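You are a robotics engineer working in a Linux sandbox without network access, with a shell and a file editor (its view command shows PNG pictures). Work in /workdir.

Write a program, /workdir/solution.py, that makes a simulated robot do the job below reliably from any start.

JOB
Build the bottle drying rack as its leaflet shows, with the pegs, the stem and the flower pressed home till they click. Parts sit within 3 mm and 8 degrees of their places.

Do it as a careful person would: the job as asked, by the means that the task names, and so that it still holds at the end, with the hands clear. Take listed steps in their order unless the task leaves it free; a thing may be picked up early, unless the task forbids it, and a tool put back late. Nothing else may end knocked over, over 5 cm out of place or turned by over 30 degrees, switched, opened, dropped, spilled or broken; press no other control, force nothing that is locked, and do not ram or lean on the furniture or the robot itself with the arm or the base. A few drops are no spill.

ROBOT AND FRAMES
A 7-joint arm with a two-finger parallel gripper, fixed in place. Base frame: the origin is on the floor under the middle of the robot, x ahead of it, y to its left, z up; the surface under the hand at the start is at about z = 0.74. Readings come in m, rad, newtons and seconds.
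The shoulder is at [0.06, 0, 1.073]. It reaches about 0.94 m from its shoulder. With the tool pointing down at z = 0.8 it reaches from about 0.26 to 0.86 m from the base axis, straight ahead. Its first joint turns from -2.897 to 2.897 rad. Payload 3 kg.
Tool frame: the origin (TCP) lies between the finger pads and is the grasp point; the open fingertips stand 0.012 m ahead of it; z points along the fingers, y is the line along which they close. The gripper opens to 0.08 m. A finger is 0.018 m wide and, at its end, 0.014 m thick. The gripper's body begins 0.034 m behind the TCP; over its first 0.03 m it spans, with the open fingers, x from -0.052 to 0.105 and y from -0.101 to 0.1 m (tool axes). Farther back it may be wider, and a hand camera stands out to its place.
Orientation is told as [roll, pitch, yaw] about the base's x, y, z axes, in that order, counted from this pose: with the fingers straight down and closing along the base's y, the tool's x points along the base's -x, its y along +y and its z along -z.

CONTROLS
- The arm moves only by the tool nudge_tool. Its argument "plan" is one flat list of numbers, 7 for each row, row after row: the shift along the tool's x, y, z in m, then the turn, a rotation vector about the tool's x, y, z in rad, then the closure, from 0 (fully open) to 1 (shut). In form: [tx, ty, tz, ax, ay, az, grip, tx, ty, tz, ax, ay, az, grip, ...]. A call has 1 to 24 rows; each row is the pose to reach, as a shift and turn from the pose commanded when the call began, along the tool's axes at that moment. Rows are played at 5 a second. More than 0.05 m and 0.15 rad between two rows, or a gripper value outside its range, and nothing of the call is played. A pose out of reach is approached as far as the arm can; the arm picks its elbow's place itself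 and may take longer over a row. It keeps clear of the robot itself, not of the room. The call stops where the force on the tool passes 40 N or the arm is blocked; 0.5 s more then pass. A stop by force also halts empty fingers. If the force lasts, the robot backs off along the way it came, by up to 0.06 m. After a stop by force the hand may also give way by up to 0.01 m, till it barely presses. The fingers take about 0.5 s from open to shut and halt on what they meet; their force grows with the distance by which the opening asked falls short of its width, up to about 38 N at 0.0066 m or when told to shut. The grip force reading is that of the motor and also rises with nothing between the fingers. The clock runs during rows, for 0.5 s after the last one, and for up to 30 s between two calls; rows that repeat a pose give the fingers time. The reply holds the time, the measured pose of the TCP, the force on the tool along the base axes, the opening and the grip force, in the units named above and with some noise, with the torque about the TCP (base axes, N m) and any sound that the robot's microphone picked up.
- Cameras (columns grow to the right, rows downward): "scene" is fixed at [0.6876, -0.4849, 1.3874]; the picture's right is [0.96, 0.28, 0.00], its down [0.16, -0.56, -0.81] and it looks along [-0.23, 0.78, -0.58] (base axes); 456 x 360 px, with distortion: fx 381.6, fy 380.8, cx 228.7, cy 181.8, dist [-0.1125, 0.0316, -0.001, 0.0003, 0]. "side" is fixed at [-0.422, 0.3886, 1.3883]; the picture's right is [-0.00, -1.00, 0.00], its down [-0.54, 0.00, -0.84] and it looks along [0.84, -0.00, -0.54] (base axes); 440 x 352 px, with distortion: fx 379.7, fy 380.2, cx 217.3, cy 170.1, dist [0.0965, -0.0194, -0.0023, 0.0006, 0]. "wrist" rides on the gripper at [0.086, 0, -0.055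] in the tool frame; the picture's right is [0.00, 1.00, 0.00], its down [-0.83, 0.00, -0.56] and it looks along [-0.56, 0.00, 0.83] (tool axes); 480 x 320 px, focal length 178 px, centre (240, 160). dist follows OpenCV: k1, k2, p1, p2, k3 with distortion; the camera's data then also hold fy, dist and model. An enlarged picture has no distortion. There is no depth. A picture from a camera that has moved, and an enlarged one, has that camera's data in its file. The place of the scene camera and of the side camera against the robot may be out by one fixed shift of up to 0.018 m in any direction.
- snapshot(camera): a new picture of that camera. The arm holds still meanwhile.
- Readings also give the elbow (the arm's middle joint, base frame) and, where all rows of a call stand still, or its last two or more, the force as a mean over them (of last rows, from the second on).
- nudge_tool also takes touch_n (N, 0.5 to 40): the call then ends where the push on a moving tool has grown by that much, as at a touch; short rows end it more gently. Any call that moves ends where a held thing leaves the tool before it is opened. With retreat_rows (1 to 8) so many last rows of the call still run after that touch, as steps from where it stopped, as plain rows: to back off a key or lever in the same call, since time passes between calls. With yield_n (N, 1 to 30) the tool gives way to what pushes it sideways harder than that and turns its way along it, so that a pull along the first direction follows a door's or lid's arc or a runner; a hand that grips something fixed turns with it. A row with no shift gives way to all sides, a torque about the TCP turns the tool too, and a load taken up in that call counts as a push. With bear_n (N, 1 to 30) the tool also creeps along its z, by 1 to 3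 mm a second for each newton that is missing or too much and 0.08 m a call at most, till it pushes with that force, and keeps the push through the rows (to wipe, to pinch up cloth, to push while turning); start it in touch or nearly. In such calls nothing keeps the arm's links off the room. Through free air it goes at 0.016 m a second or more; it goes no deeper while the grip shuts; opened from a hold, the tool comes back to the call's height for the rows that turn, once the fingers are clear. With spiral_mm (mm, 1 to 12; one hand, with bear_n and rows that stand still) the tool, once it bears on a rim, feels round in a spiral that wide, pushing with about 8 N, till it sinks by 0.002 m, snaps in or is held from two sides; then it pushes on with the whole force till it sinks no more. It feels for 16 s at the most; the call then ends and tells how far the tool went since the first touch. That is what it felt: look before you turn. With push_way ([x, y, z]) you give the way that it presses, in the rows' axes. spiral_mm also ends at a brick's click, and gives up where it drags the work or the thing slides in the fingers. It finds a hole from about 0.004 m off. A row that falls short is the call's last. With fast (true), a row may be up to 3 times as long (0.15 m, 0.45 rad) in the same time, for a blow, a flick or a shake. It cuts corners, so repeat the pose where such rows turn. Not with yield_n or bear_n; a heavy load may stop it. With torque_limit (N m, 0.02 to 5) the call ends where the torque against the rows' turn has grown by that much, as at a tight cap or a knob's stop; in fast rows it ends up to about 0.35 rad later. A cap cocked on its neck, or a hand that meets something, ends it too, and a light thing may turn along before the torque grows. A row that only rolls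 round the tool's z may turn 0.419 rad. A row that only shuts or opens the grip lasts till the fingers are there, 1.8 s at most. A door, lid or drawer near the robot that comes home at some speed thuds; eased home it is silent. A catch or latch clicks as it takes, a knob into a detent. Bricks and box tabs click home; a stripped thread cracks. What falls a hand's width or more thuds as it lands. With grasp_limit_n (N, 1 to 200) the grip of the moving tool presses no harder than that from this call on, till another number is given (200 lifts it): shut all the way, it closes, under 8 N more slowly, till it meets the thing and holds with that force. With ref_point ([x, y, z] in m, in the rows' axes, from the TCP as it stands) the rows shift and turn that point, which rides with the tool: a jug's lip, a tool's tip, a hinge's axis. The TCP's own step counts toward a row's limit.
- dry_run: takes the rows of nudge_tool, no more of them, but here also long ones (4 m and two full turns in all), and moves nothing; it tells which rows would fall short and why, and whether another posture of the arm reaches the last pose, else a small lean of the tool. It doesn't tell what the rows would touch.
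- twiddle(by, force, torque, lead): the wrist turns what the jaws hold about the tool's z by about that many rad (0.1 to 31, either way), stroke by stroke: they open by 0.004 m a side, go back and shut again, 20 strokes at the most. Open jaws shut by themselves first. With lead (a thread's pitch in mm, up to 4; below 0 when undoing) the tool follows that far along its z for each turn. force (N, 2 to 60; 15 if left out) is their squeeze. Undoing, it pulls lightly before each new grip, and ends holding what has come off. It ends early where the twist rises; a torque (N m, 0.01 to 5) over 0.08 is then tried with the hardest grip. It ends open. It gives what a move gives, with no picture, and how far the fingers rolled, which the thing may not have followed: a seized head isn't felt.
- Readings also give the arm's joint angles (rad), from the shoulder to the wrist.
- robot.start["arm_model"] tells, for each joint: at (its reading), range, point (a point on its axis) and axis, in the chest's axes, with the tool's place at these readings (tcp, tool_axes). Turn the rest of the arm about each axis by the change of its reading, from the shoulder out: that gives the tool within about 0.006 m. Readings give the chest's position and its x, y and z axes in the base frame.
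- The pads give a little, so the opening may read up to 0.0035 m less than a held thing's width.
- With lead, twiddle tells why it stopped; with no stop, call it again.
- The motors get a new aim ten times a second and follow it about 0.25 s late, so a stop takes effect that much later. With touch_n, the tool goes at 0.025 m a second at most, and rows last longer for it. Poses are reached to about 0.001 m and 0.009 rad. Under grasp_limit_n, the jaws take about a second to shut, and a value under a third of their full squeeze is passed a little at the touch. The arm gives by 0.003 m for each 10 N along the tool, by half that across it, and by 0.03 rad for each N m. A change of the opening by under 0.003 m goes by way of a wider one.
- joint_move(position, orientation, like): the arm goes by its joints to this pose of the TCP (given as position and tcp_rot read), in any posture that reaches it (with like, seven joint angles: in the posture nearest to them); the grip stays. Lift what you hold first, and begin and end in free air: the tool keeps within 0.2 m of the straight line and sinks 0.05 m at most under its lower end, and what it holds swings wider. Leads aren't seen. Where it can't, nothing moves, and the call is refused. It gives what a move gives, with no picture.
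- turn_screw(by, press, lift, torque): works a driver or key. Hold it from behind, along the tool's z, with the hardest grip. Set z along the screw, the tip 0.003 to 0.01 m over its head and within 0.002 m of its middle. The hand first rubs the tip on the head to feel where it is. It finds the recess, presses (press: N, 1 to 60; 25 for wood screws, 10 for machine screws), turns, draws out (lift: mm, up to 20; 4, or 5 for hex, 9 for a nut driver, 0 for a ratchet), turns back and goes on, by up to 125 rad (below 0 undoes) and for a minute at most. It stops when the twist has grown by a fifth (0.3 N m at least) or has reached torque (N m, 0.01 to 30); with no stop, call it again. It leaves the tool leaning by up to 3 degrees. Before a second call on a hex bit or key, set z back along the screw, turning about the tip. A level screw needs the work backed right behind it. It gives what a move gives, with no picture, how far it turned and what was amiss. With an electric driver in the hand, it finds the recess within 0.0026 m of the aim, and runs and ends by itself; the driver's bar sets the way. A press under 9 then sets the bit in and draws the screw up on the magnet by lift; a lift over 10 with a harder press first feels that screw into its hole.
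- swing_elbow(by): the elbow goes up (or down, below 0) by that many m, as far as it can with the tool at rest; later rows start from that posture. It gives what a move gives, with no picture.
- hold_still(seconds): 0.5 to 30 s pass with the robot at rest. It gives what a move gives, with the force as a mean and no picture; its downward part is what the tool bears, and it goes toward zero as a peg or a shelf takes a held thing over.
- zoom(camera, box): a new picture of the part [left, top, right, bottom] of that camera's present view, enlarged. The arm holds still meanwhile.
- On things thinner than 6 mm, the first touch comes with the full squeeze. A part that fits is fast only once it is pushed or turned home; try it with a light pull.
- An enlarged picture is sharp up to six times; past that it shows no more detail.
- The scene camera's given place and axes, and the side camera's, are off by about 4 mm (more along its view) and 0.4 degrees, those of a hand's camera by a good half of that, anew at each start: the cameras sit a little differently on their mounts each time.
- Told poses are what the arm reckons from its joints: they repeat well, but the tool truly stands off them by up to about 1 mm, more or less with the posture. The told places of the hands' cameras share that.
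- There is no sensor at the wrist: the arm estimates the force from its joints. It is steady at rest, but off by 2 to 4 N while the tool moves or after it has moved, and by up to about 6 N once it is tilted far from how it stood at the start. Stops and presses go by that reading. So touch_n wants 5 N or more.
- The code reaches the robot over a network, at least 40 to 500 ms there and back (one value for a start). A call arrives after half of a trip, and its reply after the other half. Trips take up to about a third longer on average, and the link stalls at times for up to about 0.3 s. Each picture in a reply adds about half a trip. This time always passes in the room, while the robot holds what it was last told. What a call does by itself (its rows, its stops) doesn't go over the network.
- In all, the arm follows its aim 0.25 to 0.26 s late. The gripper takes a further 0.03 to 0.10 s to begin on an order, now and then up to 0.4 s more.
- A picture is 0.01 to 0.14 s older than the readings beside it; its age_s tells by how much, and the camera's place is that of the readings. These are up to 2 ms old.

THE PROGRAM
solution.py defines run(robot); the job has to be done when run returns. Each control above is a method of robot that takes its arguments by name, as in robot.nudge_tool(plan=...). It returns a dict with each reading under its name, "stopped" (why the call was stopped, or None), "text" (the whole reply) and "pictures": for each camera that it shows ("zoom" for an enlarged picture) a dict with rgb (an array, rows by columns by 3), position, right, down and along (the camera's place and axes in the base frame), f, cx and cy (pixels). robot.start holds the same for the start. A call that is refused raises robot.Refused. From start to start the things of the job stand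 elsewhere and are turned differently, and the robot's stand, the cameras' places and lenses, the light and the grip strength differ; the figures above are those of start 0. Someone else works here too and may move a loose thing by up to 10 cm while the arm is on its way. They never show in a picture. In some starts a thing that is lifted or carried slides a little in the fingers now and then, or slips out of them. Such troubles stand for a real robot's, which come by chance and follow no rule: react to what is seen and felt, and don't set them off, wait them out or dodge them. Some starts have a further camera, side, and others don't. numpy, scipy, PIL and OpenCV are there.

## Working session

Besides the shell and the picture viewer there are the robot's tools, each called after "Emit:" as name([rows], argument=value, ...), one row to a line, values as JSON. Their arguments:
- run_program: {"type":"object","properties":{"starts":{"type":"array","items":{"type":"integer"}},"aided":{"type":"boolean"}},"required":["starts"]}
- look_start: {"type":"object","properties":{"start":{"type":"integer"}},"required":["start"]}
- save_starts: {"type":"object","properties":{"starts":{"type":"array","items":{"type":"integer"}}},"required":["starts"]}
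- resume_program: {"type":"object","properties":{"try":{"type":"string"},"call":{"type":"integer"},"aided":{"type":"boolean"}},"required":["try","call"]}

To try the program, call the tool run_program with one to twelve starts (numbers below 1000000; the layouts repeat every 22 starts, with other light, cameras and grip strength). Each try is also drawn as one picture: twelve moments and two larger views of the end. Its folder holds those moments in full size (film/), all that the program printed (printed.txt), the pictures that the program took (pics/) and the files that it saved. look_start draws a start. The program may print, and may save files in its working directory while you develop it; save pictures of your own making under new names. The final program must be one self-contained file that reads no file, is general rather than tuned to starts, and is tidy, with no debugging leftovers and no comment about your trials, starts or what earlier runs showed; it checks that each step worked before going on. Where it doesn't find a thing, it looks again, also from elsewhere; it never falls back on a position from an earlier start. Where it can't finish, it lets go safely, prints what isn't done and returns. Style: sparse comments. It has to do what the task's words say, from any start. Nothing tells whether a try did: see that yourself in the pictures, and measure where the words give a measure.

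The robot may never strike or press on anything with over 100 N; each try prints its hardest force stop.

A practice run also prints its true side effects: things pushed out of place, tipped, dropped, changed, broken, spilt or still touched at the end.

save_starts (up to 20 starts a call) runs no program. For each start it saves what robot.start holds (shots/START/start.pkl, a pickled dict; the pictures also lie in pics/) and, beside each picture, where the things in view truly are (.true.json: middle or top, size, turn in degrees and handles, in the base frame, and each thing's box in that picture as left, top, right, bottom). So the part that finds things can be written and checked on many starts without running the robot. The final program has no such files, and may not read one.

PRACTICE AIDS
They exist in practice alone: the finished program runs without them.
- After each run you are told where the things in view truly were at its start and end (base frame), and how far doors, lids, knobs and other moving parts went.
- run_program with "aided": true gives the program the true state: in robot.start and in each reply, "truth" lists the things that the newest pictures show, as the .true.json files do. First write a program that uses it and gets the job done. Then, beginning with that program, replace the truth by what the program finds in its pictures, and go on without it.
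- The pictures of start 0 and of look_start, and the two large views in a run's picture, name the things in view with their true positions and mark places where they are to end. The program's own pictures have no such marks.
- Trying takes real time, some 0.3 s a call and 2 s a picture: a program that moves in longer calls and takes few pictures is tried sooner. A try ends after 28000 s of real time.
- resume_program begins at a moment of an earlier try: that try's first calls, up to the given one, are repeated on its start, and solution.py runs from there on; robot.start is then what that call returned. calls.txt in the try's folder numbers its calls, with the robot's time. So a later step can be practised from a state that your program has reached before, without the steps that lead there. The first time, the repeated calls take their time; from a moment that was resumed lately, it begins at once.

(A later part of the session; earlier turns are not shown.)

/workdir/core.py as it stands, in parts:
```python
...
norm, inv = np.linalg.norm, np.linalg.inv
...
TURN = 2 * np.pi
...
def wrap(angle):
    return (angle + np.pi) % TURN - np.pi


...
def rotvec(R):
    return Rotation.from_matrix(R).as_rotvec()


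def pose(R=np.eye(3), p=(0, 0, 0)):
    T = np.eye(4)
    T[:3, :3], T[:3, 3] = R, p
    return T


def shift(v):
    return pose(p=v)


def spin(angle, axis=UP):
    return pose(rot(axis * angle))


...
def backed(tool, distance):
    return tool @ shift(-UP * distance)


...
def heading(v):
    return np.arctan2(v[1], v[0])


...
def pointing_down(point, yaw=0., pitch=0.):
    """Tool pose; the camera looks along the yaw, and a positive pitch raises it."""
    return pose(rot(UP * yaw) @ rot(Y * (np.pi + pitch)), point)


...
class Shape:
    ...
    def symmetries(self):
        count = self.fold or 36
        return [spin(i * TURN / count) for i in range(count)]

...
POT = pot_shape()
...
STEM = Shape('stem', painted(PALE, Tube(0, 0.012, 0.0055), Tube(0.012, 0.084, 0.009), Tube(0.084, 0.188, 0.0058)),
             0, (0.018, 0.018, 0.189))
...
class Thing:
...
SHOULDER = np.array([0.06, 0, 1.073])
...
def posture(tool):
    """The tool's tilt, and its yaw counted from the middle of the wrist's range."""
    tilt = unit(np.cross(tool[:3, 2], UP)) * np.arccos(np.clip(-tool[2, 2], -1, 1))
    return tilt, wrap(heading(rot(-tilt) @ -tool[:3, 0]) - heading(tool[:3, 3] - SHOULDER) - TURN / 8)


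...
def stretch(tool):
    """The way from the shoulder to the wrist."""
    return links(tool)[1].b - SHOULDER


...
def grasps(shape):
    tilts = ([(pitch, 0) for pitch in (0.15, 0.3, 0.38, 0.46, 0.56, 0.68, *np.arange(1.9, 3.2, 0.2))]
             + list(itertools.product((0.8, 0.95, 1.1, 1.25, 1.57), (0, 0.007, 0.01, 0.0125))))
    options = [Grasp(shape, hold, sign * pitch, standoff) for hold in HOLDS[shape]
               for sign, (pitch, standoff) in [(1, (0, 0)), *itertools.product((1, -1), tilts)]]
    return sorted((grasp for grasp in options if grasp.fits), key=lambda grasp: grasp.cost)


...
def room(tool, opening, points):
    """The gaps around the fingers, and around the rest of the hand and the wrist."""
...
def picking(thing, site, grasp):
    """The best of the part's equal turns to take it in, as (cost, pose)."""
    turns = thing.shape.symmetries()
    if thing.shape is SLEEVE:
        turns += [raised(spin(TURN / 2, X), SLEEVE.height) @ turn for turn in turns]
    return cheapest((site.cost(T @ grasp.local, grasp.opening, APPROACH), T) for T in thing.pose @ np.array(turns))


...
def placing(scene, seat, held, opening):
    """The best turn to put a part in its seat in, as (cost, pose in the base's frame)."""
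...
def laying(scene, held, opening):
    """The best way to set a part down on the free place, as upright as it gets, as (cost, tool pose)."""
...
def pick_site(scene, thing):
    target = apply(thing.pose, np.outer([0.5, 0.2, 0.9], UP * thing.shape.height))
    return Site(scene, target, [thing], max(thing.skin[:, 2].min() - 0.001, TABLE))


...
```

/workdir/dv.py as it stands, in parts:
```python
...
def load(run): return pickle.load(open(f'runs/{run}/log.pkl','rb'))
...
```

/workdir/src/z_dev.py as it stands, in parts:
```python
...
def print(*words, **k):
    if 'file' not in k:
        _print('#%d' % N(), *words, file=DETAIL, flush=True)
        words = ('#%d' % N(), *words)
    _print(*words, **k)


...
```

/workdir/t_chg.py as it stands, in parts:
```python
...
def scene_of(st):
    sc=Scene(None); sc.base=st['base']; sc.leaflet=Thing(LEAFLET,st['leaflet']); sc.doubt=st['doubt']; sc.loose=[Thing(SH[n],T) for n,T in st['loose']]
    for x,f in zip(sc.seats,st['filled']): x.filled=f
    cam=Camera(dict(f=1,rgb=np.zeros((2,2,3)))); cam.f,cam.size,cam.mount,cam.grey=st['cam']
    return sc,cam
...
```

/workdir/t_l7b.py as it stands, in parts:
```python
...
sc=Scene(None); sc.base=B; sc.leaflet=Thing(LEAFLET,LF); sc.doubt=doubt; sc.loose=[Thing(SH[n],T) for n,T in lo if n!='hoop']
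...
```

View /workdir/v/a.png

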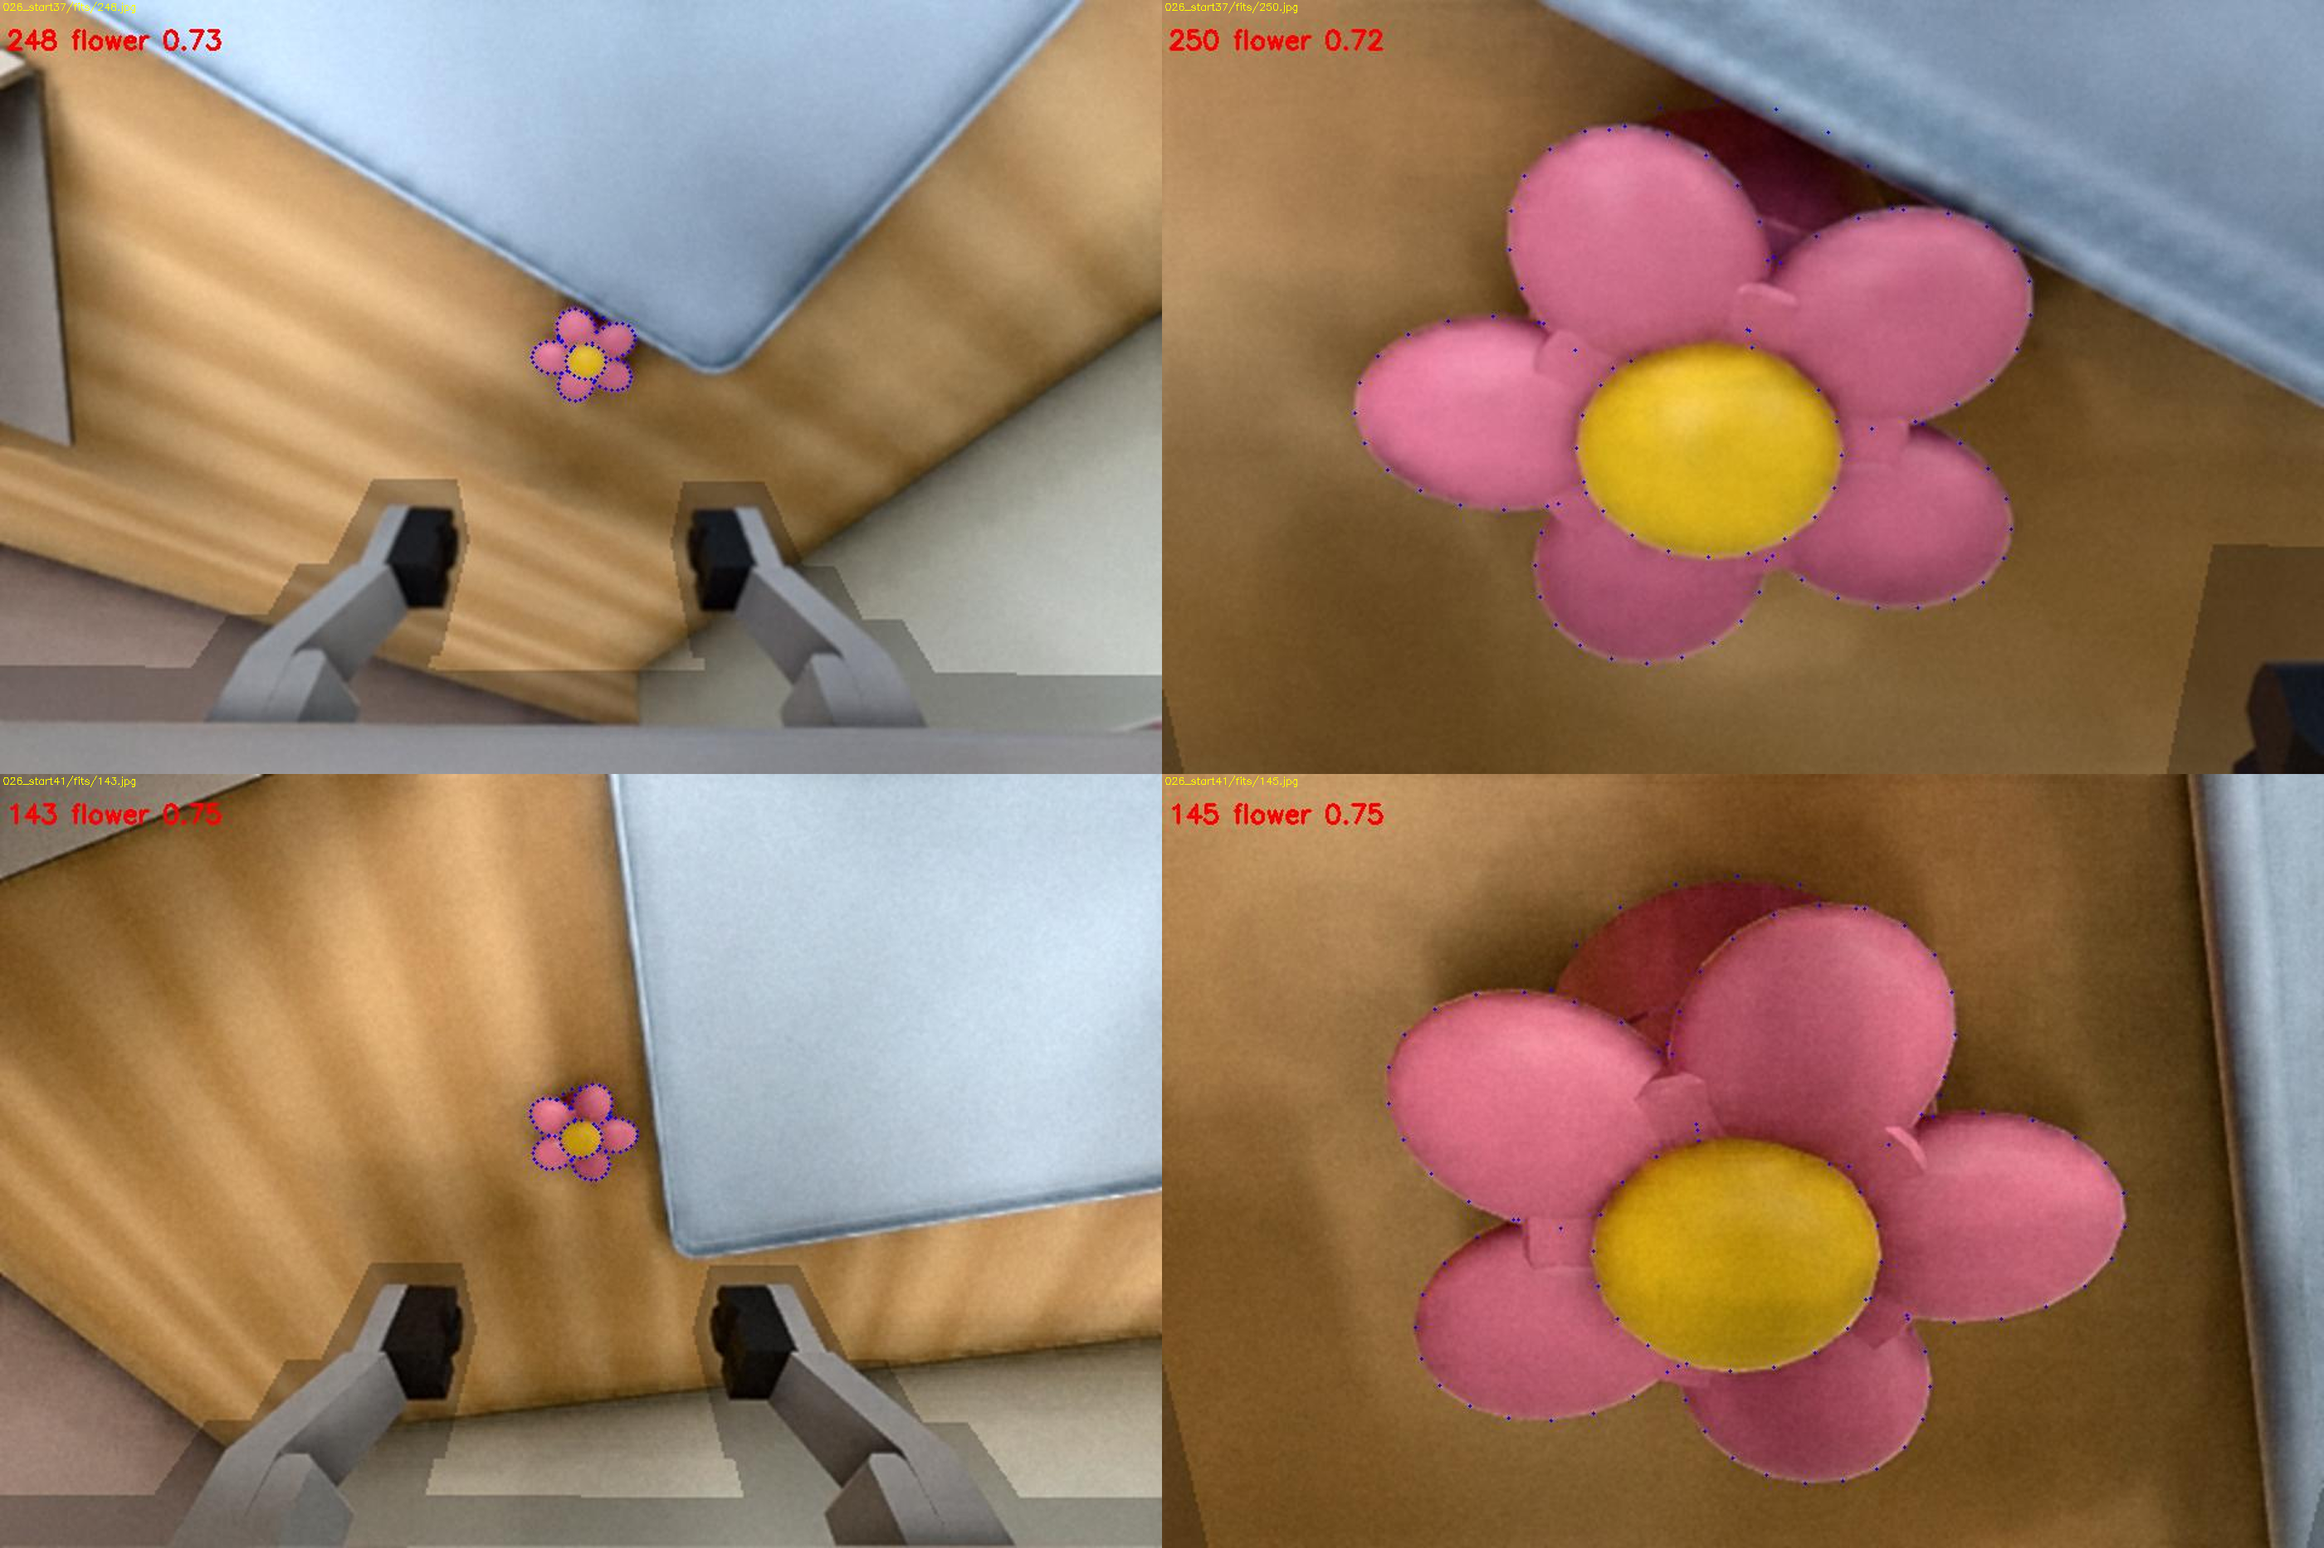

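```bash
cd /workdir && cat t_l7b.py; cat t_plan3.py; python3 - <<'E'
from t_chg import *
S=pickle.load(open('runs/026_start40/states.pkl','rb')); n=[k for k,v in S.items() if v[0]=='pick'][5]; sc,cam=scene_of(S[n][1]); sc.free=S[n][1]['free']
pot=[t for t in sc.loose if t.shape is POT][0]; print(pot.pose[:3,3],sc.free); site=pick_site(sc,pot); seat=sc.seats[5]
for g in grasps(POT):
    c,T=picking(pot,site,g); p=placing(sc,seat,inv(g.local),g.loosened)[0]
    if c<np.inf or p<np.inf: print(g.point[2],'pitch %.2f'%rotvec(inv(pointing_down(0))[:3,:3]@g.local[:3,:3])[1],'cost %.2f pick %.2f place %.2f'%(g.cost,c,p), 'lay %.2f'%(laying(sc,Thing(POT,inv(g.local)),g.opening)[0] if c<np.inf else np.inf), 'min stretch %.3f'%min(norm(stretch(pot.pose@t@g.local)) for t in POT.symmetries()))
L=load('026_start24')
for i in range(20,28): print(i,L[i][0],L[i][2].get('position'),L[i][2].get('joint angles'))
print(L[27][2]['text'][:600])
E
```

```text
from dv import *
SH={s.name:s for s in (HOOP,POT,SHORT,TALL,STEM,WIDE,SLEEVE,NARROW,FLOWER)}
lo,B,LF,doubt=pickle.load(open('l7.pkl','rb'))
sc=Scene(None); sc.base=B; sc.leaflet=Thing(LEAFLET,LF); sc.doubt=doubt; sc.loose=[Thing(SH[n],T) for n,T in lo if n!='hoop']
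pot=sc.loose[0]; pot.pose=shift(pot.pose[:3,3]); site=pick_site(sc,pot)
for hold in [((0,0,.066),0,UP,.054,.012,0),((0,0,.076),0,UP,.054,.012,0),((0,.0255,.075),0,UP,.003,.008,0),((0,-.0255,.075),0,UP,.003,.008,0)]:
    res=[]
    for p in np.r_[-1.25:-.3:.05,.3:1.25:.05]:
        g=Grasp(POT,hold,p,0)
        if not g.fits and hold[3]>.01: continue
        for y in np.arange(0,TURN,.06):
            tool=pot.pose@spin(y)@g.local
            st=norm(stretch(tool))
            if st>.708 or abs(posture(tool)[1])>2.65: continue
            gap=min(min(room(T,g.opening,site.points)) for T in (tool,backed(tool,.034)))
            res.append((round(gap,4),round(p,2),round(wrap(y-heading(pot.pose[:3,3])),2),round(st,3),round(posture(tool)[1],2)))
    print(hold[0],sorted(res)[::-1][:3],[r for r in sorted(res)[::-1] if abs(r[1])<.7][:1])
print()
for hold,p,y in [(((0,0,.076),0,UP,.054,.012,0),-.45,.61),(((0,0,.076),0,UP,.054,.012,0),.45,.61+np.pi),(((0,0,.076),0,UP,.054,.012,0),-.45,-.65),(((0,0,.076),0,UP,.054,.012,0),-.35,0),(((0,0,.076),0,UP,.054,.012,0),.35,np.pi)]:
    g=Grasp(POT,hold,p,0); tool=pot.pose@spin(y+heading(pot.pose[:3,3]))@g.local
    for T in (tool,backed(tool,.034)):
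        q=apply(inv(T),site.points)
        print(p,round(y,2),round(norm(stretch(T)),3),[int(1e3*box_distance([b],q).min()) for b in hand_boxes(g.opening)[6:]],[int(1e3*r.distance(site.points).min()) for r in links(T)])
from t_chg import *
for run in sys.argv[1:]:
    S=pickle.load(open(f'runs/{run}/states.pkl','rb')); sc,cam=scene_of(S[min(S)][1]); out=[]
    for seat in sc.seats:
        later=lambda g: placing(sc,seat,inv(g.local),g.loosened)[0]
        c=choose(sc,seat,[t for t in sc.loose if t.shape is seat.shape],later)
        if not c: out.append(seat.shape.name+' NONE'); seat.filled=True; continue
        th,T,g=c; tool=T@g.local; cost=pick_site(sc,th).cost(tool,g.opening,.034)
        if cost+g.cost>0.3 or later(g)>(.45 if seat.shape is HOOP else .25): out.append('%s r%.2f tilt%.2f room%s g%.2f c%.2f l%.2f'%(seat.shape.name,norm(T[:2,3]),norm(posture(tool)[0]),np.round(room(tool,g.opening,sc.points([th])),3),g.cost,cost,later(g)))
        sc.loose.remove(th); seat.filled=True
    up=[]
    for seat in sc.seats[:5]:
        seat.filled=False; g=grasps(HOOP)[0]; up.append(round(float(placing(sc,seat,inv(g.local),g.loosened)[0]),2)); seat.filled=True
    print(run,'standup',up,*out,sep=' | ')
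[ 0.7683 -0.4987  0.7406] [0.5111 0.1956 0.7396]
0.066 pitch 0.00 cost 0.00 pick inf place 0.02 lay inf min stretch 0.784
0.066 pitch 0.15 cost 0.03 pick inf place 0.00 lay inf min stretch 0.755
0.066 pitch -0.15 cost 0.03 pick inf place 0.03 lay inf min stretch 0.755
0.066 pitch 0.30 cost 0.08 pick inf place 0.00 lay inf min stretch 0.730
0.066 pitch -0.30 cost 0.08 pick inf place 0.03 lay inf min stretch 0.730
0.075 pitch 0.00 cost 0.10 pick inf place 0.01 lay inf min stretch 0.783
0.066 pitch 0.38 cost 0.12 pick inf place 0.00 lay inf min stretch 0.718
0.066 pitch -0.38 cost 0.12 pick inf place 0.03 lay inf min stretch 0.718
0.075 pitch 0.15 cost 0.13 pick inf place 0.00 lay inf min stretch 0.754
0.075 pitch -0.15 cost 0.13 pick inf place 0.02 lay inf min stretch 0.754
0.066 pitch 0.46 cost 0.17 pick inf place 0.00 lay inf min stretch 0.708
0.066 pitch -0.46 cost 0.17 pick inf place 0.03 lay inf min stretch 0.708
0.075 pitch 0.30 cost 0.18 pick inf place 0.00 lay inf min stretch 0.729
0.075 pitch -0.30 cost 0.18 pick inf place 0.03 lay inf min stretch 0.729
0.075 pitch 0.38 cost 0.22 pick inf place 0.00 lay inf min stretch 0.717
0.075 pitch -0.38 cost 0.22 pick inf place 0.02 lay inf min stretch 0.717
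0.066 pitch 0.56 cost 0.24 pick inf place 0.00 lay inf min stretch 0.697
0.066 pitch -0.56 cost 0.24 pick inf place 0.03 lay inf min stretch 0.697
0.081 pitch 0.00 cost 0.25 pick inf place 0.00 lay inf min stretch 0.783
0.075 pitch 0.46 cost 0.27 pick inf place 0.00 lay inf min stretch 0.707
0.075 pitch -0.46 cost 0.27 pick inf place 0.02 lay inf min stretch 0.707
0.081 pitch 0.15 cost 0.28 pick inf place 0.00 lay inf min stretch 0.754
0.081 pitch -0.15 cost 0.28 pick inf place 0.01 lay inf min stretch 0.754
0.081 pitch 0.30 cost 0.33 pick inf place 0.00 lay inf min stretch 0.728
0.081 pitch -0.30 cost 0.33 pick inf place 0.02 lay inf min stretch 0.728
0.075 pitch 0.56 cost 0.34 pick inf place 0.00 lay inf min stretch 0.696
0.075 pitch -0.56 cost 0.34 pick inf place 0.03 lay inf min stretch 0.696
0.066 pitch 0.68 cost 0.35 pick inf place 0.00 lay inf min stretch 0.688
0.066 pitch -0.68 cost 0.35 pick inf place 0.03 lay inf min stretch 0.688
0.081 pitch 0.38 cost 0.37 pick inf place 0.00 lay inf min stretch 0.716
0.081 pitch -0.38 cost 0.37 pick inf place 0.02 lay inf min stretch 0.716
0.081 pitch 0.46 cost 0.42 pick inf place 0.00 lay inf min stretch 0.706
0.081 pitch -0.46 cost 0.42 pick inf place 0.02 lay inf min stretch 0.706
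0.075 pitch 0.68 cost 0.45 pick inf place 0.00 lay inf min stretch 0.686
0.075 pitch -0.68 cost 0.45 pick inf place 0.03 lay inf min stretch 0.686
0.066 pitch 0.80 cost 0.46 pick inf place 0.09 lay inf min stretch 0.683
0.066 pitch -0.80 cost 0.46 pick inf place 0.13 lay inf min stretch 0.683
0.066 pitch 0.95 cost 0.48 pick inf place 0.22 lay inf min stretch 0.682
0.066 pitch -0.95 cost 0.48 pick inf place 0.47 lay inf min stretch 0.682
0.066 pitch 1.10 cost 0.49 pick inf place 0.37 lay inf min stretch 0.682
0.081 pitch 0.56 cost 0.49 pick inf place 0.00 lay inf min stretch 0.695
0.081 pitch -0.56 cost 0.49 pick inf place 0.02 lay inf min stretch 0.695
0.066 pitch 1.25 cost 0.51 pick inf place 0.57 lay inf min stretch 0.683
0.075 pitch 0.80 cost 0.56 pick inf place 0.09 lay inf min stretch 0.681
0.075 pitch -0.80 cost 0.56 pick inf place 0.12 lay inf min stretch 0.681
0.075 pitch 0.95 cost 0.58 pick inf place 0.22 lay inf min stretch 0.680
0.075 pitch -0.95 cost 0.58 pick inf place 0.38 lay inf min stretch 0.680
0.075 pitch 1.10 cost 0.59 pick inf place 0.35 lay inf min stretch 0.680
0.081 pitch 0.68 cost 0.60 pick inf place 0.00 lay inf min stretch 0.685
0.081 pitch -0.68 cost 0.60 pick inf place 0.03 lay inf min stretch 0.685
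0.075 pitch 1.25 cost 0.61 pick inf place 0.50 lay inf min stretch 0.680
0.066 pitch 0.80 cost 0.67 pick inf place 0.09 lay inf min stretch 0.676
0.066 pitch -0.80 cost 0.67 pick inf place 0.13 lay inf min stretch 0.676
0.066 pitch 0.95 cost 0.69 pick inf place 0.22 lay inf min stretch 0.676
0.066 pitch -0.95 cost 0.69 pick inf place 0.57 lay inf min stretch 0.676
0.066 pitch 1.10 cost 0.70 pick inf place 0.38 lay inf min stretch 0.676
0.081 pitch 0.80 cost 0.71 pick inf place 0.09 lay inf min stretch 0.680
0.081 pitch -0.80 cost 0.71 pick inf place 0.12 lay inf min stretch 0.680
0.066 pitch 1.25 cost 0.72 pick inf place 0.59 lay inf min stretch 0.676
0.081 pitch 0.95 cost 0.73 pick inf place 0.22 lay inf min stretch 0.678
0.081 pitch -0.95 cost 0.73 pick inf place 0.37 lay inf min stretch 0.678
0.081 pitch 1.10 cost 0.74 pick inf place 0.35 lay inf min stretch 0.678
0.081 pitch -1.10 cost 0.74 pick inf place 1.35 lay inf min stretch 0.678
0.081 pitch 1.25 cost 0.76 pick inf place 0.50 lay inf min stretch 0.678
0.066 pitch 0.80 cost 0.76 pick inf place 0.09 lay inf min stretch 0.674
0.066 pitch -0.80 cost 0.76 pick inf place 0.13 lay inf min stretch 0.674
0.075 pitch 0.80 cost 0.77 pick inf place 0.09 lay inf min stretch 0.674
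0.075 pitch -0.80 cost 0.77 pick inf place 0.12 lay inf min stretch 0.674
0.066 pitch 0.95 cost 0.78 pick inf place 0.22 lay inf min stretch 0.673
0.066 pitch -0.95 cost 0.78 pick inf place 0.55 lay inf min stretch 0.673
0.075 pitch 0.95 cost 0.79 pick inf place 0.22 lay inf min stretch 0.673
0.075 pitch -0.95 cost 0.79 pick inf place 0.45 lay inf min stretch 0.673
0.066 pitch 1.10 cost 0.79 pick inf place 0.38 lay inf min stretch 0.673
0.075 pitch 1.10 cost 0.80 pick inf place 0.36 lay inf min stretch 0.673
0.075 pitch -1.10 cost 0.80 pick inf place 1.30 lay inf min stretch 0.673
0.066 pitch 1.25 cost 0.81 pick inf place 0.60 lay inf min stretch 0.674
0.075 pitch 1.25 cost 0.82 pick inf place 0.54 lay inf min stretch 0.674
0.066 pitch 0.80 cost 0.84 pick inf place 0.09 lay inf min stretch 0.671
0.066 pitch -0.80 cost 0.84 pick inf place 0.14 lay inf min stretch 0.671
0.066 pitch 0.95 cost 0.85 pick inf place 0.22 lay inf min stretch 0.671
0.066 pitch -0.95 cost 0.85 pick inf place 0.52 lay inf min stretch 0.671
0.075 pitch 0.80 cost 0.86 pick inf place 0.09 lay inf min stretch 0.671
0.075 pitch -0.80 cost 0.86 pick inf place 0.12 lay inf min stretch 0.671
0.066 pitch 1.10 cost 0.87 pick inf place 0.38 lay inf min stretch 0.671
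0.075 pitch 0.95 cost 0.88 pick inf place 0.22 lay inf min stretch 0.670
0.075 pitch -0.95 cost 0.88 pick inf place 0.44 lay inf min stretch 0.670
0.066 pitch 1.25 cost 0.88 pick inf place 0.64 lay inf min stretch 0.671
0.075 pitch 1.10 cost 0.89 pick inf place 0.36 lay inf min stretch 0.671
0.075 pitch -1.10 cost 0.89 pick inf place 1.32 lay inf min stretch 0.671
0.075 pitch 1.25 cost 0.91 pick inf place 0.57 lay inf min stretch 0.671
0.081 pitch 0.80 cost 0.92 pick inf place 0.09 lay inf min stretch 0.673
0.081 pitch -0.80 cost 0.92 pick inf place 0.12 lay inf min stretch 0.673
0.075 pitch 0.80 cost 0.94 pick inf place 0.09 lay inf min stretch 0.669
0.075 pitch -0.80 cost 0.94 pick inf place 0.13 lay inf min stretch 0.669
0.081 pitch 0.95 cost 0.94 pick inf place 0.22 lay inf min stretch 0.671
0.081 pitch -0.95 cost 0.94 pick inf place 0.36 lay inf min stretch 0.671
0.075 pitch 0.95 cost 0.95 pick inf place 0.22 lay inf min stretch 0.668
0.075 pitch -0.95 cost 0.95 pick inf place 0.42 lay inf min stretch 0.668
0.081 pitch 1.10 cost 0.95 pick inf place 0.35 lay inf min stretch 0.672
0.081 pitch -1.10 cost 0.95 pick inf place 1.29 lay inf min stretch 0.672
0.075 pitch 1.10 cost 0.97 pick inf place 0.36 lay inf min stretch 0.668
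0.081 pitch 1.25 cost 0.97 pick inf place 0.54 lay inf min stretch 0.672
0.075 pitch 1.25 cost 0.98 pick inf place 0.62 lay inf min stretch 0.669
0.081 pitch 0.80 cost 1.01 pick inf place 0.09 lay inf min stretch 0.670
0.081 pitch -0.80 cost 1.01 pick inf place 0.12 lay inf min stretch 0.670
0.081 pitch 0.95 cost 1.03 pick inf place 0.22 lay inf min stretch 0.669
0.081 pitch -0.95 cost 1.03 pick inf place 0.37 lay inf min stretch 0.669
0.081 pitch 1.10 cost 1.04 pick inf place 0.35 lay inf min stretch 0.669
0.081 pitch -1.10 cost 1.04 pick inf place 1.11 lay inf min stretch 0.669
0.081 pitch 1.25 cost 1.06 pick inf place 0.57 lay inf min stretch 0.669
0.081 pitch 0.80 cost 1.09 pick inf place 0.09 lay inf min stretch 0.667
0.081 pitch -0.80 cost 1.09 pick inf place 0.12 lay inf min stretch 0.667
0.081 pitch 0.95 cost 1.10 pick inf place 0.22 lay inf min stretch 0.666
0.081 pitch -0.95 cost 1.10 pick inf place 0.37 lay inf min stretch 0.666
0.081 pitch 1.10 cost 1.12 pick inf place 0.35 lay inf min stretch 0.667
0.081 pitch -1.10 cost 1.12 pick inf place 1.12 lay inf min stretch 0.667
0.081 pitch 1.25 cost 1.13 pick inf place 0.60 lay inf min stretch 0.667
20 snapshot None None
21 nudge_tool [0.5841, -0.4212, 1.101] [-0.958, 0.586, 0.428, 1.169, -0.218, 1.634, 0.056]
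22 snapshot None None
23 nudge_tool [0.3815, -0.6103, 1.1003] [-1.222, 0.648, 0.229, 1.033, -0.136, 1.676, -0.01]
24 snapshot None None
25 nudge_tool [0.1237, -0.7085, 1.0996] [-1.522, 0.791, 0.096, 0.78, -0.079, 1.773, -0.058]
26 snapshot None None
27 nudge_tool [-0.1027, -0.7031, 1.0994] [-1.787, 0.969, -0.024, 0.463, 0.003, 1.908, -0.087]
t: 39.8
position: [-0.1027, -0.7031, 1.0994]
tcp_rot: [0.002, 0.197, -1.714]
ft_force: [1.3, -1.7, 0.0]
wrist_torque: [0.14, 0.12, -0.09]
grip_width: 0.0799
grip_force: 0.0
joint angles: [-1.787, 0.969, -0.024, 0.463, 0.003, 1.908, -0.087]
elbow: [-0.0081, -0.3001, 1.184]
out of reach, approached as far as the arm can: row 8 (row 8: the arm is stretched; short by 0.019 m and 0.035 rad)
joints allow a turn about the tool's z of: [2.094, -3.665]
chest position: [0.0, -0.0001, 1.0728]
chest axes: [[1.0, -0.0001, 0.0], [0.0001, 1.0, 0.0], [0.0, 0.0, 1.0]]
```

View /workdir/runs/026_start40/film.png

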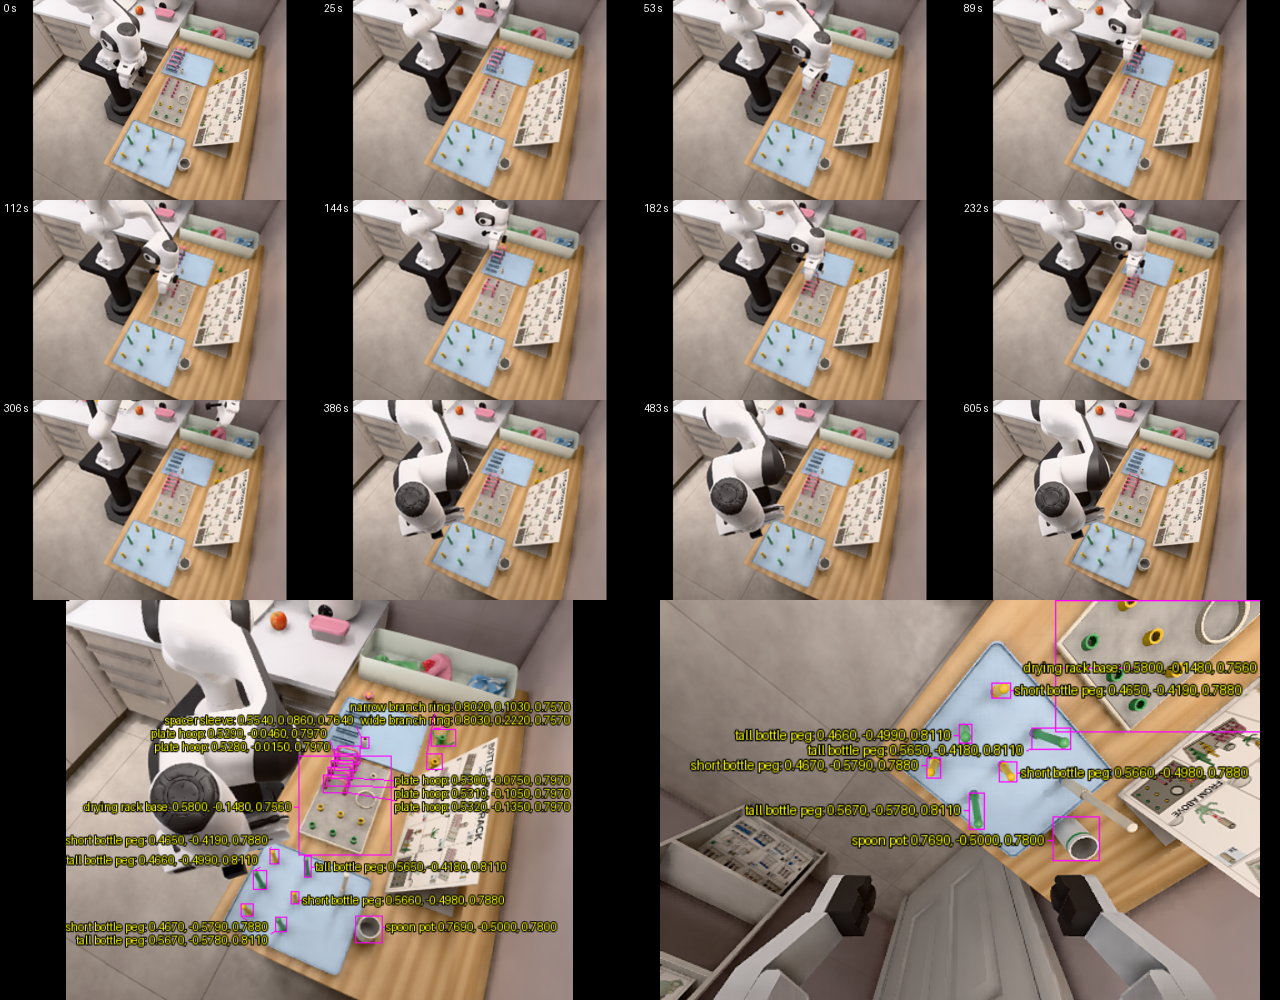

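```bash
cd /workdir && cat > t_far.py <<'E'
from t_chg import *
S=pickle.load(open('runs/026_start40/states.pkl','rb')); n=[k for k,v in S.items() if v[0]=='pick'][5]; sc,cam=scene_of(S[n][1]); sc.free=S[n][1]['free']
pot=[t for t in sc.loose if t.shape is POT][0]; pot.pose=shift(pot.pose[:3,3]); site=pick_site(sc,pot)
print([ (t.shape.name,t.pose[:3,3].round(3)) for t in sc.loose if t.shape is STEM])
az=heading(pot.pose[:3,3]-SHOULDER)
for nm,pt,op in [('body',(0,0,.081),.078),('body+',(0,0,.085),.078),('wall',(0,.0255,.078),.02),('wall',(0,-.0255,.078),.02),('chord',(0.007,0,.081),.078)]:
  for roll in (0,.1,-.1,.2,-.2,.3,-.3):
    res=[]
    for p in np.r_[-1.0:1.01:.04]:
        loc=pointing_down(np.array(pt)*[np.sign(p)*1 if nm=='chord' else 1,1,1],0,p); loc=shift(loc[:3,3])@spin(roll,X)@pose(loc[:3,:3])
        for y in np.arange(0,TURN,.08):
            tool=pot.pose@spin(y)@loc
            st=norm(stretch(tool))
            if st>.712 or abs(posture(tool)[1])>2.65: continue
            gap=min(min(room(T,op,site.points)) for T in (tool,backed(tool,.034)))
            res.append((round(float(gap),4),round(float(p),2),round(float(wrap(y-az)),2),round(float(st),3),round(float(posture(tool)[1]),2)))
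    print(nm,pt,roll,sorted(res)[::-1][:2],flush=True)
E
timeout 550 python3 t_far.py
```

```text
[('stem', array([ 0.676, -0.436,  0.746]))]
body (0, 0, 0.081) 0 [(0.0039, 0.4, -3.11, 0.711, 2.39), (0.0037, 0.4, -3.03, 0.711, 2.47)]
body (0, 0, 0.081) 0.1 [(0.0048, 0.4, 3.09, 0.712, 2.33), (0.0038, 0.4, -3.03, 0.71, 2.49)]
body (0, 0, 0.081) -0.1 [(0.0039, 0.4, -3.11, 0.712, 2.37), (0.0036, 0.4, 3.09, 0.711, 2.29)]
body (0, 0, 0.081) 0.2 [(0.0062, 0.4, -3.11, 0.711, 2.43), (0.0036, 0.4, -3.03, 0.709, 2.51)]
body (0, 0, 0.081) -0.2 [(0.0034, 0.4, 3.09, 0.71, 2.27), (0.0031, 0.4, 3.01, 0.709, 2.19)]
body (0, 0, 0.081) 0.3 [(0.0083, 0.36, -2.95, 0.711, 2.6), (0.0074, 0.4, -3.11, 0.712, 2.45)]
body (0, 0, 0.081) -0.3 [(0.0056, 0.4, 3.09, 0.711, 2.25), (0.005, 0.36, 2.93, 0.71, 2.09)]
body+ (0, 0, 0.085) 0 [(0.0048, 0.4, -3.11, 0.71, 2.39), (0.0046, 0.4, -3.03, 0.711, 2.47)]
body+ (0, 0, 0.085) 0.1 [(0.0062, 0.4, 3.09, 0.711, 2.33), (0.005, 0.4, -3.11, 0.71, 2.41)]
body+ (0, 0, 0.085) -0.1 [(0.0049, 0.4, -3.11, 0.711, 2.37), (0.0042, 0.4, 3.09, 0.71, 2.29)]
body+ (0, 0, 0.085) 0.2 [(0.009, 0.36, -2.95, 0.712, 2.58), (0.0071, 0.4, -3.11, 0.71, 2.43)]
body+ (0, 0, 0.085) -0.2 [(0.0061, 0.36, 2.93, 0.712, 2.11), (0.0044, 0.4, 3.09, 0.71, 2.27)]
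body+ (0, 0, 0.085) 0.3 [(0.0095, 0.36, -2.95, 0.71, 2.6), (0.0088, 0.4, -3.11, 0.711, 2.45)]
body+ (0, 0, 0.085) -0.3 [(0.0071, 0.4, 3.09, 0.71, 2.25), (0.0061, 0.36, 2.93, 0.71, 2.09)]
wall (0, 0.0255, 0.078) 0 [(0.0036, 0.4, 3.09, 0.711, 2.34), (0.0025, 0.4, 3.01, 0.709, 2.26)]
wall (0, 0.0255, 0.078) 0.1 [(0.0027, 0.4, 3.09, 0.711, 2.36), (0.0025, 0.4, 3.01, 0.711, 2.28)]
wall (0, 0.0255, 0.078) -0.1 [(0.005, 0.36, 2.93, 0.71, 2.16), (0.0048, 0.32, 2.77, 0.712, 2.0)]
wall (0, 0.0255, 0.078) 0.2 [(0.0003, 0.4, -3.11, 0.712, 2.46), (-0.001, 0.4, -3.03, 0.712, 2.54)]
wall (0, 0.0255, 0.078) -0.2 [(0.0082, 0.32, 2.85, 0.71, 2.06), (0.007, 0.36, 2.93, 0.708, 2.14)]
wall (0, 0.0255, 0.078) 0.3 [(-0.0003, 0.4, -3.11, 0.712, 2.48), (-0.0021, 0.44, 3.09, 0.708, 2.41)]
wall (0, 0.0255, 0.078) -0.3 [(0.0127, 0.2, 2.61, 0.711, 1.82), (0.012, 0.24, 2.69, 0.71, 1.9)]
wall (0, -0.0255, 0.078) 0 [(0.004, 0.4, -3.11, 0.711, 2.36), (0.0033, 0.4, -3.03, 0.709, 2.44)]
wall (0, -0.0255, 0.078) 0.1 [(0.008, 0.36, -2.95, 0.711, 2.54), (0.0058, 0.36, -2.87, 0.709, 2.62)]
wall (0, -0.0255, 0.078) -0.1 [(0.0038, 0.48, 2.77, 0.711, 1.94), (0.0034, 0.4, -3.03, 0.711, 2.42)]
wall (0, -0.0255, 0.078) 0.2 [(0.0106, 0.32, -2.87, 0.711, 2.63), (0.0063, 0.36, -2.87, 0.706, 2.64)]
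wall (0, -0.0255, 0.078) -0.2 [(0.0008, 0.4, -3.11, 0.712, 2.32), (-0.0003, 0.4, 3.09, 0.712, 2.24)]
wall (0, -0.0255, 0.078) 0.3 [(0.0056, 0.32, -2.87, 0.708, 2.65), (0.0022, -0.56, 0.17, 0.708, -0.67)]
wall (0, -0.0255, 0.078) -0.3 [(-0.0016, 0.4, 3.09, 0.712, 2.22), (-0.002, 0.44, -2.95, 0.712, 2.45)]
chord (0.007, 0, 0.081) 0 [(0.0025, 0.36, -3.11, 0.71, 2.39), (0.0023, 0.36, -3.03, 0.71, 2.47)]
chord (0.007, 0, 0.081) 0.1 [(0.0039, 0.36, 3.09, 0.711, 2.33), (0.0027, 0.36, -3.11, 0.709, 2.41)]
chord (0.007, 0, 0.081) -0.1 [(0.0026, 0.36, -3.11, 0.71, 2.37), (0.0019, 0.36, 3.09, 0.709, 2.29)]
chord (0.007, 0, 0.081) 0.2 [(0.0067, 0.32, -2.95, 0.711, 2.58), (0.0052, 0.36, -3.11, 0.709, 2.42)]
chord (0.007, 0, 0.081) -0.2 [(0.0051, 0.36, -3.11, 0.712, 2.35), (0.0038, 0.32, 2.93, 0.711, 2.11)]
chord (0.007, 0, 0.081) 0.3 [(0.0073, 0.32, -2.95, 0.709, 2.6), (0.007, 0.48, 2.85, 0.712, 2.14)]
chord (0.007, 0, 0.081) -0.3 [(0.0064, 0.32, 3.01, 0.712, 2.18), (0.0064, 0.28, 2.85, 0.712, 2.02)]
```

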